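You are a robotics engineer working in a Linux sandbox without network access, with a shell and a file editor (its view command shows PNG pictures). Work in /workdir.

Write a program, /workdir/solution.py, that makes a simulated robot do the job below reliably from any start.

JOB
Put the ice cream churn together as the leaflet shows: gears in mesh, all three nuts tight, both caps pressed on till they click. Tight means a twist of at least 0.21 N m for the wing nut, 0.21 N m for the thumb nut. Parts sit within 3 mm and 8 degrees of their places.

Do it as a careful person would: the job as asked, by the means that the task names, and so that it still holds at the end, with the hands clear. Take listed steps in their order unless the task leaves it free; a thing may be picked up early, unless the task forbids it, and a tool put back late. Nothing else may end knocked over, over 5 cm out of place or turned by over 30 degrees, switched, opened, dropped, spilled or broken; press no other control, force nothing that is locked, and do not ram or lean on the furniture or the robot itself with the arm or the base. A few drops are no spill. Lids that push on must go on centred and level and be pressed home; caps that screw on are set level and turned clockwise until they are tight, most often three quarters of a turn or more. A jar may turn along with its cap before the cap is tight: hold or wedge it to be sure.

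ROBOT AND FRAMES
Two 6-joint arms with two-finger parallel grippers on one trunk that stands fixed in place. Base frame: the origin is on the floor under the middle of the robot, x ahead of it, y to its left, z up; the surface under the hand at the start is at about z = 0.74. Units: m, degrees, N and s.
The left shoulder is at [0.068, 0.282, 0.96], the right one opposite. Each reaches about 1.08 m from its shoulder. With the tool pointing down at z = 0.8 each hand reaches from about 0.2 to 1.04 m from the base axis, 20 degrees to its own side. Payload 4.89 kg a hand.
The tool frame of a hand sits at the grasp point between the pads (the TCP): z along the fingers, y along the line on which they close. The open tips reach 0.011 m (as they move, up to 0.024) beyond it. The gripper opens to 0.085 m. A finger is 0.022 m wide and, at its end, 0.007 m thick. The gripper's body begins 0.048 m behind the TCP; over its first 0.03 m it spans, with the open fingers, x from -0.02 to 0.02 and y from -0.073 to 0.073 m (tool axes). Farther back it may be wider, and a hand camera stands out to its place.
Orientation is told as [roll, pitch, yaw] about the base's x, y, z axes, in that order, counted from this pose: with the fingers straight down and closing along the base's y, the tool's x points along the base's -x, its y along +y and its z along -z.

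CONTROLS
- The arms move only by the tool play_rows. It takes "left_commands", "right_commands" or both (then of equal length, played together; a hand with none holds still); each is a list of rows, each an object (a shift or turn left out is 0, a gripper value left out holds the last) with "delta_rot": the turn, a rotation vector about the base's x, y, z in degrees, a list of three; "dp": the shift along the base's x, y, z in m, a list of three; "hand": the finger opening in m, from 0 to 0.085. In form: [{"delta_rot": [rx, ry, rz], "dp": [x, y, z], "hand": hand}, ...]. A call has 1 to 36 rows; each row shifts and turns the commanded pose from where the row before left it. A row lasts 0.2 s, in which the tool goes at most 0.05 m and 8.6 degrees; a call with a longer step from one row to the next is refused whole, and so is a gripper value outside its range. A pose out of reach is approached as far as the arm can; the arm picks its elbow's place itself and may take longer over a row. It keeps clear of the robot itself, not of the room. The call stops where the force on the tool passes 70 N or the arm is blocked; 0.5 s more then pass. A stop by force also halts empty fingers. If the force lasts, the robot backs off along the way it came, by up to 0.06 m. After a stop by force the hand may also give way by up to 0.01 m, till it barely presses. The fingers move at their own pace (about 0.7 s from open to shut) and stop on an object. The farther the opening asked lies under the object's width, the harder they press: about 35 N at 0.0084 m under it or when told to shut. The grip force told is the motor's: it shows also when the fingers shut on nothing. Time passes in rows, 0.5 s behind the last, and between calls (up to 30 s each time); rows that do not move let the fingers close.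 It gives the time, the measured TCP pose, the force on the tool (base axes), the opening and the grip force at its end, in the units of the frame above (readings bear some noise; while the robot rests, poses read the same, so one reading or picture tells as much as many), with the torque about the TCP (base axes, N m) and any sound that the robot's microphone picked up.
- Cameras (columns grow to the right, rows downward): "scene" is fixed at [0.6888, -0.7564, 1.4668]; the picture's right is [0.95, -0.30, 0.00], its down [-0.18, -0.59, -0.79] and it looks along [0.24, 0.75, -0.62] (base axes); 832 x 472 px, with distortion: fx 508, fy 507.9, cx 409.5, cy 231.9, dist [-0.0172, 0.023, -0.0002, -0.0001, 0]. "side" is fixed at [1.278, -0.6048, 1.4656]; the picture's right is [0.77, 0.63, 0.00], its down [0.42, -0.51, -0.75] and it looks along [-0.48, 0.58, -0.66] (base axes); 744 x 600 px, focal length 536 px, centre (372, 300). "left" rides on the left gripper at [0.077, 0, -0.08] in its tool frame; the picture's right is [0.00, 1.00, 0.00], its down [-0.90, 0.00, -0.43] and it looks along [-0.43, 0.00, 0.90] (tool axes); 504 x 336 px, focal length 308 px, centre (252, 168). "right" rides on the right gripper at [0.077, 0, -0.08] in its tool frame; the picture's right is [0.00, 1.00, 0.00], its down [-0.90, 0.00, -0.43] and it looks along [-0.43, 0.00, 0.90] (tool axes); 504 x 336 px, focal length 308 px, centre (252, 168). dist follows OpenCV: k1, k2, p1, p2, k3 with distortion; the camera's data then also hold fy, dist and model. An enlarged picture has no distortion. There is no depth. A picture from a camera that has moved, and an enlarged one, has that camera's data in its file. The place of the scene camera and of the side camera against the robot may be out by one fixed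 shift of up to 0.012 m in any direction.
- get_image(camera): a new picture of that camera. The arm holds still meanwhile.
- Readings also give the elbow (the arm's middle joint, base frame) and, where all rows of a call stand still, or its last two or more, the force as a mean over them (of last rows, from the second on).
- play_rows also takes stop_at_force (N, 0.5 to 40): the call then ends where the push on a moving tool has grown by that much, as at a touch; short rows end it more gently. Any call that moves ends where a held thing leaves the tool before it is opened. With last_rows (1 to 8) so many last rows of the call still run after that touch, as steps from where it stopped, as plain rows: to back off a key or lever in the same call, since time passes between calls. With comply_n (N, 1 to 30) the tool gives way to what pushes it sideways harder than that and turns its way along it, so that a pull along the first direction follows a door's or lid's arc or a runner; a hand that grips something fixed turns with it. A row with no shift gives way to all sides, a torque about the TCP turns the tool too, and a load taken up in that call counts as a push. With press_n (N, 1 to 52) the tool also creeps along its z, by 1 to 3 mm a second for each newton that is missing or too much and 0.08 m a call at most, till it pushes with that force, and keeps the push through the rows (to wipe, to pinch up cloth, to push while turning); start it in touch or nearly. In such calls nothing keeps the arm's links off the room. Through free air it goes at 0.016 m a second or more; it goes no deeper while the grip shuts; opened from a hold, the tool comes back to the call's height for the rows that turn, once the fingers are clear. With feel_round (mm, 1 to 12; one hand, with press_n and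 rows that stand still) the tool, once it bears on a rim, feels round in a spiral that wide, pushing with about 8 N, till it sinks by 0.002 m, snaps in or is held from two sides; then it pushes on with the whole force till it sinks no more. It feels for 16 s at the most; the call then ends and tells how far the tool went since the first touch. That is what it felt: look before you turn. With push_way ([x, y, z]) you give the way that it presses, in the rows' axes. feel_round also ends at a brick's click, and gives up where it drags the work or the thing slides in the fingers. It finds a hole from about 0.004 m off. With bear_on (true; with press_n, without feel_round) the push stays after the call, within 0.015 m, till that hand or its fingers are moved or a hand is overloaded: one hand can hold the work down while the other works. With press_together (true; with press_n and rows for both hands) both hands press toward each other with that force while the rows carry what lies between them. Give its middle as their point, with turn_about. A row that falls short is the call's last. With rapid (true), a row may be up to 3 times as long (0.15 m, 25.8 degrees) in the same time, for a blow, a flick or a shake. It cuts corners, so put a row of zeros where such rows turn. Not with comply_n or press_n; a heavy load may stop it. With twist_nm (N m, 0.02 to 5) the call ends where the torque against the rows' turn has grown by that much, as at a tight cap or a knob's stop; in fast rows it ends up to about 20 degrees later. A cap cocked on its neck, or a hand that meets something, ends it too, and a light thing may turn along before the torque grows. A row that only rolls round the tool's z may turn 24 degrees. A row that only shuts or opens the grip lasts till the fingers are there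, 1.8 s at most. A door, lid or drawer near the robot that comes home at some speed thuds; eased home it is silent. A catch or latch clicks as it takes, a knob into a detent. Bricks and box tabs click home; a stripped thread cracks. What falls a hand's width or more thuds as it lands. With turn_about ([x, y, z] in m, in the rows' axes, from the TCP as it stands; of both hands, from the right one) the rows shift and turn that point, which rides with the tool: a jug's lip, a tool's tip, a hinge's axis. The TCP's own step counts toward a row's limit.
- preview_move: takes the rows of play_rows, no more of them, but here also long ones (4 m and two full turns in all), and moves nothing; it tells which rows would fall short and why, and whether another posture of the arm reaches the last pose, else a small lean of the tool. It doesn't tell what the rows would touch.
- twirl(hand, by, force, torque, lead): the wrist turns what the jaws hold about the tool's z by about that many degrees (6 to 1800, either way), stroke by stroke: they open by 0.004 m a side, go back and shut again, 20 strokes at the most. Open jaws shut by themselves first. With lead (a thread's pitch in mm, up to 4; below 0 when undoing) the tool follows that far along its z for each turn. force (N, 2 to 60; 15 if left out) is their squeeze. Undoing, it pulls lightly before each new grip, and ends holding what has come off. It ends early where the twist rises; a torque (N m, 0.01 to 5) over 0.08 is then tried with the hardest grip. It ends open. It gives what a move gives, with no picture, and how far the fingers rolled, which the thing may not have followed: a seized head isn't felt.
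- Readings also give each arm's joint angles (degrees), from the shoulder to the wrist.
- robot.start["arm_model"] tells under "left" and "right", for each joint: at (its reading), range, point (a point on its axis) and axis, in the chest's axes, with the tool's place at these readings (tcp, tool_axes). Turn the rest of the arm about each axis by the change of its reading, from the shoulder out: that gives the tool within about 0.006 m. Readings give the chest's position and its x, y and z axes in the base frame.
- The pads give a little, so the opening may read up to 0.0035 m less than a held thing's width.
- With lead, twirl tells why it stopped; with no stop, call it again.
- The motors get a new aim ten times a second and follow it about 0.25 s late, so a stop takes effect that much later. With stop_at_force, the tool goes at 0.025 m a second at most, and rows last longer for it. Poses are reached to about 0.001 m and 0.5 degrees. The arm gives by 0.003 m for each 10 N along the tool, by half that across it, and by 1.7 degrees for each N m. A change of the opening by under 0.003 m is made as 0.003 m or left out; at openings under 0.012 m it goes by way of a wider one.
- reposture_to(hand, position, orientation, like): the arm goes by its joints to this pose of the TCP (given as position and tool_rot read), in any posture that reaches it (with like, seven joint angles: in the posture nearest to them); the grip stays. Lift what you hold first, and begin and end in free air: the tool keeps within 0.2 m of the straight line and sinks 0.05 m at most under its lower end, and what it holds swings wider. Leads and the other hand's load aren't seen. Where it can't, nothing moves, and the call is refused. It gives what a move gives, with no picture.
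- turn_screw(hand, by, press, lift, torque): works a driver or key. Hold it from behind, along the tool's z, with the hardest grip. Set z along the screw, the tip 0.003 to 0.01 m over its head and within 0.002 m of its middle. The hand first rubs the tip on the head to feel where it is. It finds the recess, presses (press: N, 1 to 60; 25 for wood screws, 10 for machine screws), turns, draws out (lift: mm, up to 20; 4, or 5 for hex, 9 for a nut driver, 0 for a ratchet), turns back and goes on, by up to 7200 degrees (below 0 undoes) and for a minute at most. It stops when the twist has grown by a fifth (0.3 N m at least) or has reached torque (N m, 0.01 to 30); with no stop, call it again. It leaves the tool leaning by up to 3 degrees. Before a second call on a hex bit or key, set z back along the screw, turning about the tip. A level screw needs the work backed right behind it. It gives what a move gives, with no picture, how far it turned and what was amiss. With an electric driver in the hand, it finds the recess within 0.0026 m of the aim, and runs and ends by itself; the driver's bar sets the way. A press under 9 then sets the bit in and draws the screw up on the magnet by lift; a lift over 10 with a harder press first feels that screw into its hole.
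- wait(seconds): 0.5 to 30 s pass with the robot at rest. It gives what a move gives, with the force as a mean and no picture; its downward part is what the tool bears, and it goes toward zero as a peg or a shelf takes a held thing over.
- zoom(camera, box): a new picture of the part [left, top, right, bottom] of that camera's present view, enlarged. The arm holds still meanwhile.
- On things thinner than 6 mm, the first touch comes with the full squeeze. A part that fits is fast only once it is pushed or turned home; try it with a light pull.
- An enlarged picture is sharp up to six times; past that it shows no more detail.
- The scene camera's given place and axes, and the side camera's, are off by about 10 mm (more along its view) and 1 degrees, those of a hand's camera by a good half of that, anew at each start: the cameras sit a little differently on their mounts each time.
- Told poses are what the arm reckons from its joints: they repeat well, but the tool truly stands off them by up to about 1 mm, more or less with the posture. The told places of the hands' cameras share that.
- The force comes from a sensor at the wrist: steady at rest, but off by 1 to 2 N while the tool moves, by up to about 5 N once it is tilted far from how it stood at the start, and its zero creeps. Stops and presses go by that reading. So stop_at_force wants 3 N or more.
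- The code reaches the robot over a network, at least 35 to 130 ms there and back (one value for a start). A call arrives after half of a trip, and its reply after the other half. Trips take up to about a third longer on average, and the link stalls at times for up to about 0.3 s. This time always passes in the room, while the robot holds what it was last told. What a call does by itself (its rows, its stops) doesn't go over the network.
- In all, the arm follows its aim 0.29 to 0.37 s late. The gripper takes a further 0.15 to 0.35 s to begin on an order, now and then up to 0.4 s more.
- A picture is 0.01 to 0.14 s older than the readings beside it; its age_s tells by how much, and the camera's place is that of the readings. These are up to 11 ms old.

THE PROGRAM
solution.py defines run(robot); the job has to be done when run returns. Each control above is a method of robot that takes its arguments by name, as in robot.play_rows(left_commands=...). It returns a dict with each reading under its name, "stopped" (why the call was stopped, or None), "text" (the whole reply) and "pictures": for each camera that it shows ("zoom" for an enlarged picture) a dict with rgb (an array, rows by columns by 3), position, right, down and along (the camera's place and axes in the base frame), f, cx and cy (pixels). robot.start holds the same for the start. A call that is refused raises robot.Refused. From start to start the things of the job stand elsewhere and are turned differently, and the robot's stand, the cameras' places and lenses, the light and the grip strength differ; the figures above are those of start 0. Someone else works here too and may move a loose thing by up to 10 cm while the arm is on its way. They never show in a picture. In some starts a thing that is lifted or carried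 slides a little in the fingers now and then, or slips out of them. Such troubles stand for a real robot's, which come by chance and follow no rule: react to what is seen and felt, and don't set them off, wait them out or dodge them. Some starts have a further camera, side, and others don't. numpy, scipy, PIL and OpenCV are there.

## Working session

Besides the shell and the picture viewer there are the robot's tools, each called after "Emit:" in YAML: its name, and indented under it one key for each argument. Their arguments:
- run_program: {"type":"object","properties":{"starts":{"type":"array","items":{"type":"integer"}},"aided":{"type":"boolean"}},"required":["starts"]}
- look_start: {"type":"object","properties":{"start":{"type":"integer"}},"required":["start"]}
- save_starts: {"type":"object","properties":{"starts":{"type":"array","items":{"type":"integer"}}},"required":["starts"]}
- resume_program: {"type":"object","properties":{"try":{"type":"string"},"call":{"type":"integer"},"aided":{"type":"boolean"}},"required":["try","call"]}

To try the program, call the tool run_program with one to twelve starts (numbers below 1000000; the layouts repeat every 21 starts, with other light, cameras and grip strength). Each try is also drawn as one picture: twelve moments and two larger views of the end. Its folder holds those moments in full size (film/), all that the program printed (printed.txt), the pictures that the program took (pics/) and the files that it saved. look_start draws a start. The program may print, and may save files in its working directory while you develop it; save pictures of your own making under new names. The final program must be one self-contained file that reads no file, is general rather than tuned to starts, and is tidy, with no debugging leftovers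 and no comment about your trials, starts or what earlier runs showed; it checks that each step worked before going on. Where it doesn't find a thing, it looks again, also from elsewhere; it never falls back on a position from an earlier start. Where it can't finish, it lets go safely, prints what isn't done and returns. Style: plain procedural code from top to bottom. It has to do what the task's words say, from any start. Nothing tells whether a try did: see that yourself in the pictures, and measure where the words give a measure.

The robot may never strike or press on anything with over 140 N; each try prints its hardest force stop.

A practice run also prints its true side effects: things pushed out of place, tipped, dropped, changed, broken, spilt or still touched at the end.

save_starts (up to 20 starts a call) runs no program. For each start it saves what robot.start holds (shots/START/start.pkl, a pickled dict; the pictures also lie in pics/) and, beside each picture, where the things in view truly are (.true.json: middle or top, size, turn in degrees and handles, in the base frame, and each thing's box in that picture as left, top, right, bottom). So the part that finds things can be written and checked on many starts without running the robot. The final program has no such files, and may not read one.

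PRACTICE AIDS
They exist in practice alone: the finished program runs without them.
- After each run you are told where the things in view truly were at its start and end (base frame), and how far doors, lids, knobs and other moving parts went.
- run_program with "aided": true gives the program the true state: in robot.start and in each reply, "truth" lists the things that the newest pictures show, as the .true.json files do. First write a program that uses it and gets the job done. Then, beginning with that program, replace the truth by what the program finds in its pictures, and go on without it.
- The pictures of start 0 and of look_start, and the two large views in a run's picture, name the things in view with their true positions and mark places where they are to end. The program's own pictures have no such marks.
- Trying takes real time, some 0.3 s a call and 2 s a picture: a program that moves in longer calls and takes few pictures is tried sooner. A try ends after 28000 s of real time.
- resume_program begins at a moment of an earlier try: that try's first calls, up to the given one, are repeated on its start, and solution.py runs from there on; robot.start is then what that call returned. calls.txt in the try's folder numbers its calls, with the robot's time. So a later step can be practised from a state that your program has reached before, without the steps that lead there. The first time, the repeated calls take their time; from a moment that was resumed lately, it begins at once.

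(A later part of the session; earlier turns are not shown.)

View /workdir/v/a.png

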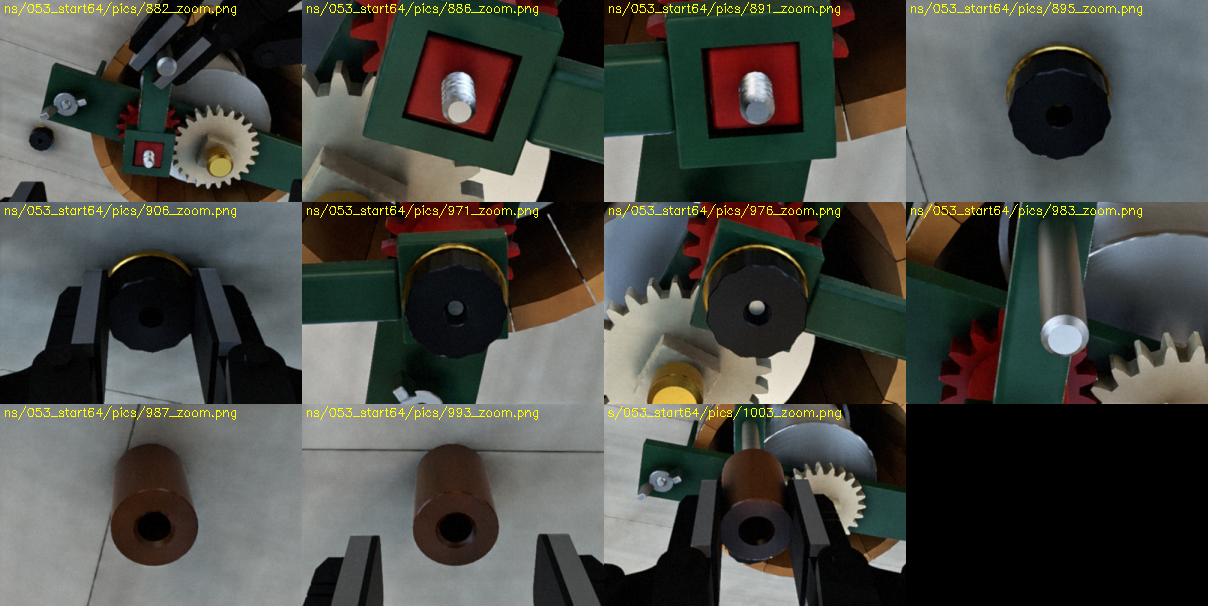

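Emit:
run_program:
  starts: [65,66,67,68,69,70,71,72]

```text
start 65: the program ran to its end; ended at 1642 s after 941 calls; force stops 0; side effects: none; picture: runs/054_start65/film.png
truly, at the start (base frame, m): churn tub middle [0.874, 0.031, 0.826], turned -91.0 degrees; cream can middle [0.952, 0.239, 0.799], turned -72.0 degrees; dasher middle [0.966, 0.418, 0.84], turned -98.0 degrees; scraper slat middle [0.91, 0.451, 0.793], turned -98.0 degrees; scraper slat middle [0.903, 0.401, 0.793], turned -98.0 degrees; can lid middle [0.747, 0.234, 0.752], turned -77.0 degrees; gear frame middle [0.712, -0.028, 0.761], turned -81.0 degrees; large gear middle [0.952, -0.215, 0.749], turned -124.0 degrees; small gear middle [0.958, -0.318, 0.768], turned -73.0 degrees; crank arm middle [0.858, -0.238, 0.768], turned -64.0 degrees; crank grip middle [0.872, -0.333, 0.758], turned -87.0 degrees; wing nut middle [0.767, 0.375, 0.75], turned -105.0 degrees; wing nut middle [0.697, 0.411, 0.75], turned -70.0 degrees; shaft cap middle [0.786, -0.24, 0.747], turned -57.0 degrees; thumb nut middle [0.833, -0.136, 0.748], turned -75.0 degrees; grip cap middle [0.781, -0.314, 0.747], turned -70.0 degrees
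truly, at the end (base frame, m): churn tub middle [0.72, 0.011, 0.826], turned -90.0 degrees; cream can middle [0.721, 0.011, 0.811], turned -116.0 degrees; dasher middle [0.721, 0.012, 0.842], turned -88.0 degrees; scraper slat middle [0.72, 0.043, 0.815], turned 92.0 degrees; scraper slat middle [0.723, -0.021, 0.815], turned 92.0 degrees; can lid middle [0.721, 0.011, 0.876], turned -105.0 degrees; gear frame middle [0.72, 0.012, 0.911], turned -90.0 degrees; large gear middle [0.721, 0.012, 0.909], turned -89.0 degrees; small gear middle [0.72, -0.039, 0.929], turned -82.0 degrees; crank arm middle [0.69, -0.045, 0.964], turned -168.0 degrees; crank grip middle [0.655, -0.053, 0.963], turned -62.0 degrees; wing nut middle [0.719, 0.121, 0.909], turned 153.0 degrees; wing nut middle [0.721, -0.099, 0.909], turned -45.0 degrees; shaft cap middle [0.721, 0.012, 0.925], turned -55.0 degrees; thumb nut middle [0.72, -0.039, 0.954], turned -102.0 degrees; grip cap middle [0.654, -0.052, 0.988], turned -57.0 degrees
The wing nut 1 is tight at 0.29 N m.
The wing nut 2 is tight at 0.30 N m.
The shaft cap has clicked home.
The thumb nut is tight at 0.34 N m.
The grip cap has clicked home.
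The churn is put together.

start 66: the program ran to its end; ended at 1775 s after 1014 calls; force stops 0; side effects: none; picture: runs/054_start66/film.png
truly, at the start (base frame, m): churn tub middle [0.871, 0.033, 0.826], turned -88.0 degrees; cream can middle [1.037, 0.151, 0.799], turned -96.0 degrees; dasher middle [1.004, 0.364, 0.84], turned -95.0 degrees; scraper slat middle [0.947, 0.394, 0.793], turned -95.0 degrees; scraper slat middle [0.942, 0.345, 0.793], turned -95.0 degrees; can lid middle [0.819, 0.255, 0.752], turned -91.0 degrees; gear frame middle [0.696, 0.001, 0.761], turned -79.0 degrees; large gear middle [0.95, -0.162, 0.749], turned -79.0 degrees; small gear middle [0.959, -0.256, 0.768], turned -74.0 degrees; crank arm middle [0.861, -0.234, 0.768], turned -73.0 degrees; crank grip middle [0.848, -0.385, 0.758], turned -125.0 degrees; wing nut middle [0.723, 0.326, 0.75], turned -117.0 degrees; wing nut middle [0.744, 0.391, 0.75], turned -85.0 degrees; shaft cap middle [0.67, -0.156, 0.747], turned -81.0 degrees; thumb nut middle [0.771, -0.162, 0.748], turned -108.0 degrees; grip cap middle [0.764, -0.259, 0.747], turned -121.0 degrees
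truly, at the end (base frame, m): churn tub middle [0.721, 0.013, 0.826], turned -90.0 degrees; cream can middle [0.721, 0.014, 0.811], turned -94.0 degrees; dasher middle [0.721, 0.014, 0.842], turned -87.0 degrees; scraper slat middle [0.719, 0.046, 0.815], turned 91.0 degrees; scraper slat middle [0.722, -0.018, 0.815], turned 93.0 degrees; can lid middle [0.721, 0.014, 0.876], turned -120.0 degrees; gear frame middle [0.722, 0.013, 0.911], turned -90.0 degrees; large gear middle [0.721, 0.014, 0.909], turned -88.0 degrees; small gear middle [0.722, -0.038, 0.929], turned -81.0 degrees; crank arm middle [0.691, -0.044, 0.964], turned -167.0 degrees; crank grip middle [0.657, -0.052, 0.963], turned -98.0 degrees; wing nut middle [0.72, 0.123, 0.909], turned 149.0 degrees; wing nut middle [0.721, -0.097, 0.909], turned 133.0 degrees; shaft cap middle [0.721, 0.014, 0.925], turned -78.0 degrees; thumb nut middle [0.721, -0.038, 0.954], turned -98.0 degrees; grip cap middle [0.656, -0.052, 0.988], turned -123.0 degrees
The wing nut 1 is tight at 0.34 N m.
The wing nut 2 is tight at 0.33 N m.
The shaft cap has clicked home.
Trouble: the right hand was stopped on its way: stopped in row 3 (right hand): the held thing left the tool; the commanded pose is now the measured one
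Trouble: the crank has slipped out of the fingers
The thumb nut is tight at 0.28 N m.
The grip cap has clicked home.
The churn is put together.

start 67: the program ran to its end; ended at 1648 s after 976 calls; force stops 0; side effects: none; picture: runs/054_start67/film.png
truly, at the start (base frame, m): churn tub middle [0.925, 0.037, 0.826], turned -92.0 degrees; cream can middle [0.987, 0.249, 0.799], turned -72.0 degrees; dasher middle [0.945, 0.423, 0.84], turned -101.0 degrees; scraper slat middle [0.891, 0.46, 0.793], turned -101.0 degrees; scraper slat middle [0.881, 0.411, 0.793], turned -101.0 degrees; can lid middle [0.753, 0.248, 0.752], turned -93.0 degrees; gear frame middle [0.711, 0.018, 0.761], turned -77.0 degrees; large gear middle [0.924, -0.14, 0.749], turned -91.0 degrees; small gear middle [0.917, -0.275, 0.768], turned -109.0 degrees; crank arm middle [0.853, -0.185, 0.768], turned -84.0 degrees; crank grip middle [0.827, -0.263, 0.758], turned -119.0 degrees; wing nut middle [0.836, 0.246, 0.75], turned -60.0 degrees; wing nut middle [0.782, 0.365, 0.75], turned -117.0 degrees; shaft cap middle [0.742, -0.24, 0.747], turned -72.0 degrees; thumb nut middle [0.748, -0.195, 0.748], turned -86.0 degrees; grip cap middle [0.683, -0.188, 0.747], turned -63.0 degrees
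truly, at the end (base frame, m): churn tub middle [0.721, 0.009, 0.826], turned -91.0 degrees; cream can middle [0.722, 0.009, 0.811], turned -163.0 degrees; dasher middle [0.722, 0.01, 0.842], turned -91.0 degrees; scraper slat middle [0.723, 0.042, 0.815], turned 89.0 degrees; scraper slat middle [0.721, -0.022, 0.815], turned 89.0 degrees; can lid middle [0.722, 0.009, 0.876], turned -110.0 degrees; gear frame middle [0.722, 0.01, 0.911], turned -91.0 degrees; large gear middle [0.722, 0.01, 0.909], turned -90.0 degrees; small gear middle [0.721, -0.041, 0.929], turned -81.0 degrees; crank arm middle [0.69, -0.047, 0.964], turned -168.0 degrees; crank grip middle [0.656, -0.055, 0.963], turned -92.0 degrees; wing nut middle [0.72, -0.101, 0.909], turned -48.0 degrees; wing nut middle [0.723, 0.119, 0.909], turned 147.0 degrees; shaft cap middle [0.722, 0.01, 0.925], turned -118.0 degrees; thumb nut middle [0.72, -0.041, 0.954], turned -76.0 degrees; grip cap middle [0.655, -0.055, 0.988], turned -67.0 degrees
The wing nut 1 is tight at 0.33 N m.
Trouble: the wing nut 2 is not where it was
The wing nut 2 is tight at 0.35 N m.
The shaft cap has clicked home.
The thumb nut is tight at 0.27 N m.
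The grip cap has clicked home.
The churn is put together.

start 68: the program ran to its end; ended at 1758 s after 1028 calls; force stops 0; side effects: none; picture: runs/054_start68/film.png
truly, at the start (base frame, m): churn tub middle [0.872, -0.005, 0.826], turned -91.0 degrees; cream can middle [0.946, 0.226, 0.799], turned -74.0 degrees; dasher middle [0.945, 0.372, 0.84], turned -110.0 degrees; scraper slat middle [0.897, 0.416, 0.793], turned -110.0 degrees; scraper slat middle [0.88, 0.369, 0.793], turned -110.0 degrees; can lid middle [0.814, 0.243, 0.752], turned -90.0 degrees; gear frame middle [0.705, 0.098, 0.761], turned -90.0 degrees; large gear middle [0.947, -0.184, 0.749], turned -95.0 degrees; small gear middle [0.937, -0.264, 0.768], turned -79.0 degrees; crank arm middle [0.853, -0.211, 0.768], turned -105.0 degrees; crank grip middle [0.93, -0.346, 0.758], turned -78.0 degrees; wing nut middle [0.735, 0.277, 0.75], turned -95.0 degrees; wing nut middle [0.694, 0.342, 0.75], turned -69.0 degrees; shaft cap middle [0.872, -0.286, 0.747], turned -114.0 degrees; thumb nut middle [0.675, -0.068, 0.748], turned -103.0 degrees; grip cap middle [0.733, -0.294, 0.747], turned -91.0 degrees
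truly, at the end (base frame, m): churn tub middle [0.721, 0.01, 0.826], turned -91.0 degrees; cream can middle [0.723, 0.01, 0.811], turned -73.0 degrees; dasher middle [0.723, 0.011, 0.842], turned -92.0 degrees; scraper slat middle [0.724, 0.043, 0.815], turned 88.0 degrees; scraper slat middle [0.722, -0.021, 0.815], turned 88.0 degrees; can lid middle [0.722, 0.01, 0.876], turned -106.0 degrees; gear frame middle [0.722, 0.01, 0.911], turned -91.0 degrees; large gear middle [0.723, 0.011, 0.909], turned -91.0 degrees; small gear middle [0.721, -0.041, 0.929], turned -83.0 degrees; crank arm middle [0.691, -0.047, 0.964], turned -169.0 degrees; crank grip middle [0.656, -0.054, 0.963], turned -53.0 degrees; wing nut middle [0.72, -0.1, 0.909], turned 133.0 degrees; wing nut middle [0.722, 0.12, 0.909], turned -32.0 degrees; shaft cap middle [0.723, 0.011, 0.925], turned -101.0 degrees; thumb nut middle [0.721, -0.041, 0.954], turned -114.0 degrees; grip cap middle [0.655, -0.054, 0.988], turned -65.0 degrees
Trouble: the can is not where it was
The wing nut 1 is tight at 0.35 N m.
The wing nut 2 is tight at 0.33 N m.
The shaft cap has clicked home.
The thumb nut is tight at 0.33 N m.
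The grip cap has clicked home.
The churn is put together.

start 69: the program ran to its end; ended at 1640 s after 954 calls; force stops 0; side effects: none; picture: runs/054_start69/film.png
truly, at the start (base frame, m): churn tub middle [0.896, 0.006, 0.826], turned -85.0 degrees; cream can middle [0.946, 0.26, 0.799], turned -83.0 degrees; dasher middle [0.963, 0.422, 0.84], turned -102.0 degrees; scraper slat middle [0.91, 0.459, 0.793], turned -102.0 degrees; scraper slat middle [0.899, 0.41, 0.793], turned -102.0 degrees; can lid middle [0.698, 0.231, 0.752], turned -119.0 degrees; gear frame middle [0.693, -0.004, 0.761], turned -82.0 degrees; large gear middle [0.957, -0.178, 0.749], turned -93.0 degrees; small gear middle [0.922, -0.268, 0.768], turned -94.0 degrees; crank arm middle [0.852, -0.188, 0.768], turned -91.0 degrees; crank grip middle [0.893, -0.349, 0.758], turned -87.0 degrees; wing nut middle [0.817, 0.32, 0.75], turned -121.0 degrees; wing nut middle [0.737, 0.426, 0.75], turned -97.0 degrees; shaft cap middle [0.682, -0.196, 0.747], turned -126.0 degrees; thumb nut middle [0.799, -0.212, 0.748], turned -83.0 degrees; grip cap middle [0.729, -0.209, 0.747], turned -75.0 degrees
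truly, at the end (base frame, m): churn tub middle [0.722, 0.012, 0.826], turned -89.0 degrees; cream can middle [0.722, 0.012, 0.811], turned -115.0 degrees; dasher middle [0.722, 0.012, 0.842], turned -92.0 degrees; scraper slat middle [0.723, 0.044, 0.815], turned 87.0 degrees; scraper slat middle [0.721, -0.021, 0.815], turned 88.0 degrees; can lid middle [0.722, 0.011, 0.876], turned -135.0 degrees; gear frame middle [0.722, 0.012, 0.911], turned -89.0 degrees; large gear middle [0.723, 0.012, 0.909], turned -87.0 degrees; small gear middle [0.723, -0.039, 0.929], turned -82.0 degrees; crank arm middle [0.693, -0.045, 0.964], turned -168.0 degrees; crank grip middle [0.658, -0.052, 0.963], turned -61.0 degrees; wing nut middle [0.721, 0.122, 0.909], turned 151.0 degrees; wing nut middle [0.724, -0.098, 0.909], turned 131.0 degrees; shaft cap middle [0.723, 0.012, 0.925], turned -146.0 degrees; thumb nut middle [0.723, -0.039, 0.954], turned -88.0 degrees; grip cap middle [0.657, -0.052, 0.988], turned -48.0 degrees
Trouble: the dasher hangs too low in the fingers
The wing nut 1 is tight at 0.33 N m.
The wing nut 2 is tight at 0.33 N m.
The shaft cap has clicked home.
The thumb nut is tight at 0.29 N m.
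The grip cap has clicked home.
The churn is put together.

start 70: the program ran to its end; ended at 1942 s after 1098 calls; force stops 0; side effects: none; picture: runs/054_start70/film.png
truly, at the start (base frame, m): churn tub middle [0.894, 0.03, 0.826], turned -90.0 degrees; cream can middle [1.025, 0.222, 0.799], turned -93.0 degrees; dasher middle [0.962, 0.386, 0.84], turned -97.0 degrees; scraper slat middle [0.905, 0.418, 0.793], turned -97.0 degrees; scraper slat middle [0.899, 0.368, 0.793], turned -97.0 degrees; can lid middle [0.774, 0.244, 0.752], turned -85.0 degrees; gear frame middle [0.73, -0.009, 0.761], turned -75.0 degrees; large gear middle [0.952, -0.189, 0.749], turned -87.0 degrees; small gear middle [0.916, -0.277, 0.768], turned -76.0 degrees; crank arm middle [0.84, -0.16, 0.768], turned -86.0 degrees; crank grip middle [0.795, -0.372, 0.758], turned -53.0 degrees; wing nut middle [0.673, 0.275, 0.75], turned -54.0 degrees; wing nut middle [0.804, 0.34, 0.75], turned -71.0 degrees; shaft cap middle [0.788, -0.244, 0.747], turned -90.0 degrees; thumb nut middle [0.784, -0.203, 0.748], turned -95.0 degrees; grip cap middle [0.849, -0.281, 0.747], turned -81.0 degrees
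truly, at the end (base frame, m): churn tub middle [0.72, 0.009, 0.826], turned -91.0 degrees; cream can middle [0.719, 0.009, 0.811], turned -94.0 degrees; dasher middle [0.719, 0.01, 0.842], turned -89.0 degrees; scraper slat middle [0.718, 0.041, 0.815], turned 90.0 degrees; scraper slat middle [0.72, -0.022, 0.815], turned 90.0 degrees; can lid middle [0.72, 0.01, 0.876], turned -113.0 degrees; gear frame middle [0.72, 0.01, 0.911], turned -91.0 degrees; large gear middle [0.719, 0.01, 0.909], turned -88.0 degrees; small gear middle [0.719, -0.04, 0.929], turned -83.0 degrees; crank arm middle [0.688, -0.046, 0.964], turned -170.0 degrees; crank grip middle [0.653, -0.052, 0.963], turned -29.0 degrees; wing nut middle [0.719, -0.101, 0.909], turned -50.0 degrees; wing nut middle [0.722, 0.119, 0.909], turned -47.0 degrees; shaft cap middle [0.719, 0.01, 0.925], turned -164.0 degrees; thumb nut middle [0.718, -0.04, 0.954], turned -107.0 degrees; grip cap middle [0.652, -0.052, 0.988], turned -70.0 degrees
Trouble: the right hand was stopped on its way: stopped in row 3 (right hand): the held thing left the tool; the commanded pose is now the measured one
Trouble: the frame has slipped out of the fingers
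Trouble: the wing nut 1 sits askew in the fingers
The wing nut 1 is tight at 0.34 N m.
Trouble: the wing nut 2 sits askew in the fingers
The wing nut 2 is tight at 0.33 N m.
The shaft cap has clicked home.
The thumb nut is tight at 0.33 N m.
The grip cap has clicked home.
The churn is put together.

start 71: the program ran to its end; ended at 1704 s after 1046 calls; force stops 0; side effects: none; picture: runs/054_start71/film.png
truly, at the start (base frame, m): churn tub middle [0.915, 0.022, 0.826], turned -81.0 degrees; cream can middle [0.925, 0.237, 0.799], turned -99.0 degrees; dasher middle [0.932, 0.392, 0.84], turned -81.0 degrees; scraper slat middle [0.868, 0.408, 0.793], turned -81.0 degrees; scraper slat middle [0.876, 0.358, 0.793], turned -81.0 degrees; can lid middle [0.767, 0.25, 0.752], turned -89.0 degrees; gear frame middle [0.694, -0.034, 0.761], turned -86.0 degrees; large gear middle [0.947, -0.196, 0.749], turned -87.0 degrees; small gear middle [0.971, -0.277, 0.768], turned -64.0 degrees; crank arm middle [0.852, -0.23, 0.768], turned -108.0 degrees; crank grip middle [0.962, -0.372, 0.758], turned -109.0 degrees; wing nut middle [0.758, 0.363, 0.75], turned -110.0 degrees; wing nut middle [0.716, 0.356, 0.75], turned -110.0 degrees; shaft cap middle [0.725, -0.201, 0.747], turned -93.0 degrees; thumb nut middle [0.767, -0.178, 0.748], turned -82.0 degrees; grip cap middle [0.829, -0.31, 0.747], turned -122.0 degrees
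truly, at the end (base frame, m): churn tub middle [0.72, 0.006, 0.826], turned -90.0 degrees; cream can middle [0.72, 0.007, 0.811], turned -126.0 degrees; dasher middle [0.72, 0.006, 0.842], turned -91.0 degrees; scraper slat middle [0.72, 0.039, 0.815], turned -90.0 degrees; scraper slat middle [0.72, -0.025, 0.815], turned -90.0 degrees; can lid middle [0.72, 0.006, 0.876], turned -105.0 degrees; gear frame middle [0.72, 0.006, 0.911], turned -90.0 degrees; large gear middle [0.72, 0.007, 0.909], turned -89.0 degrees; small gear middle [0.72, -0.044, 0.929], turned -82.0 degrees; crank arm middle [0.689, -0.05, 0.964], turned -170.0 degrees; crank grip middle [0.654, -0.056, 0.963], turned -85.0 degrees; wing nut middle [0.72, -0.104, 0.909], turned 131.0 degrees; wing nut middle [0.72, 0.116, 0.909], turned 150.0 degrees; shaft cap middle [0.72, 0.006, 0.925], turned -94.0 degrees; thumb nut middle [0.719, -0.045, 0.954], turned 151.0 degrees; grip cap middle [0.654, -0.057, 0.988], turned -111.0 degrees
The wing nut 1 is tight at 0.33 N m.
The wing nut 2 is tight at 0.34 N m.
The shaft cap has clicked home.
The thumb nut is tight at 0.26 N m.
The grip cap has clicked home.
The churn is put together.

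start 72: the program ran to its end; ended at 1648 s after 967 calls; force stops 0; side effects: none; picture: runs/054_start72/film.png
truly, at the start (base frame, m): churn tub middle [0.907, 0.016, 0.826], turned -83.0 degrees; cream can middle [0.946, 0.22, 0.799], turned -97.0 degrees; dasher middle [1.003, 0.36, 0.84], turned -100.0 degrees; scraper slat middle [0.948, 0.395, 0.793], turned -100.0 degrees; scraper slat middle [0.939, 0.346, 0.793], turned -100.0 degrees; can lid middle [0.796, 0.237, 0.752], turned -113.0 degrees; gear frame middle [0.721, -0.041, 0.761], turned -87.0 degrees; large gear middle [0.951, -0.219, 0.749], turned -77.0 degrees; small gear middle [0.963, -0.321, 0.768], turned -115.0 degrees; crank arm middle [0.876, -0.19, 0.768], turned -81.0 degrees; crank grip middle [0.763, -0.35, 0.758], turned -83.0 degrees; wing nut middle [0.68, 0.208, 0.75], turned -82.0 degrees; wing nut middle [0.724, 0.397, 0.75], turned -60.0 degrees; shaft cap middle [0.883, -0.265, 0.747], turned -57.0 degrees; thumb nut middle [0.811, -0.209, 0.748], turned -83.0 degrees; grip cap middle [0.804, -0.296, 0.747], turned -93.0 degrees
truly, at the end (base frame, m): churn tub middle [0.72, 0.011, 0.826], turned -90.0 degrees; cream can middle [0.721, 0.011, 0.811], turned -126.0 degrees; dasher middle [0.721, 0.011, 0.842], turned -89.0 degrees; scraper slat middle [0.72, 0.043, 0.815], turned 91.0 degrees; scraper slat middle [0.721, -0.021, 0.815], turned 91.0 degrees; can lid middle [0.721, 0.011, 0.876], turned -127.0 degrees; gear frame middle [0.721, 0.011, 0.911], turned -89.0 degrees; large gear middle [0.721, 0.011, 0.909], turned -89.0 degrees; small gear middle [0.721, -0.039, 0.929], turned -82.0 degrees; crank arm middle [0.69, -0.045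, 0.964], turned -169.0 degrees; crank grip middle [0.655, -0.053, 0.963], turned -57.0 degrees; wing nut middle [0.721, -0.099, 0.909], turned -47.0 degrees; wing nut middle [0.719, 0.121, 0.909], turned -33.0 degrees; shaft cap middle [0.721, 0.011, 0.925], turned 4.0 degrees; thumb nut middle [0.72, -0.039, 0.954], turned -73.0 degrees; grip cap middle [0.654, -0.052, 0.988], turned -67.0 degrees
Trouble: the wing nut 1 is not where it was
The wing nut 1 is tight at 0.34 N m.
The wing nut 2 is tight at 0.33 N m.
The shaft cap has clicked home.
The thumb nut is tight at 0.30 N m.
The grip cap has clicked home.
The churn is put together.
```

```bash
cd /workdir; cmp solution.py final_053.py && cmp solution.py runs/054_start72/solution.py && echo "solution.py is the tested file"; grep -n -E "open\(|pickle|truth|import |aided|start [0-9]|run [0-9]" solution.py; cat runs/05[34]_start*/printed.txt | grep Trouble | grep -v "stopped on its way" | sort | uniq -c; cat runs/05[34]_start*/printed.txt | grep -o "tight at [0-9.]*" | sort | sed -n '1p;$p'; grep -c "put together" runs/05[34]_start*/printed.txt | cut -d: -f2 | paste -sd+ | bc
```

```text
solution.py is the tested file
8:import cv2
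9:import numpy as np
10:from scipy.optimize import least_squares
11:from scipy.spatial.transform import Rotation
      1 Trouble: the can has slipped out of the fingers
      2 Trouble: the can is not where it was
      1 Trouble: the crank has slipped out of the fingers
      1 Trouble: the crank is not where it was
      1 Trouble: the dasher hangs too low in the fingers
      2 Trouble: the frame has slipped out of the fingers
      1 Trouble: the frame is not where it was
      1 Trouble: the lid is not where it was
      1 Trouble: the wing nut 1 is not where it was
      1 Trouble: the wing nut 1 sits askew in the fingers
      1 Trouble: the wing nut 2 has slipped out of the fingers
      1 Trouble: the wing nut 2 is not where it was
      1 Trouble: the wing nut 2 sits askew in the fingers
tight at 0.26
tight at 0.35bash: bc: command not found
```

View /workdir/runs/054_start70/film.png

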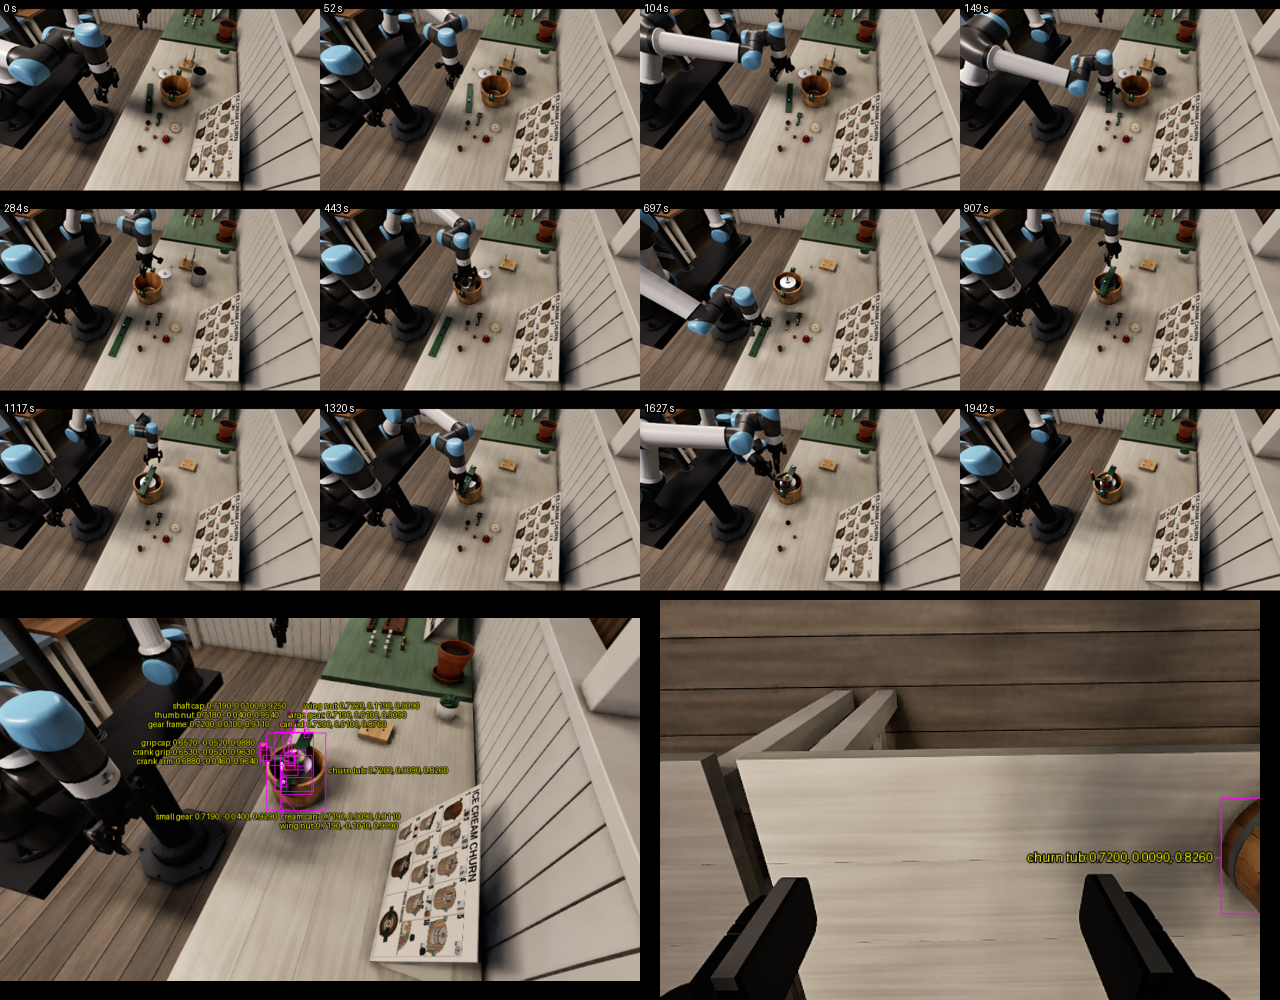

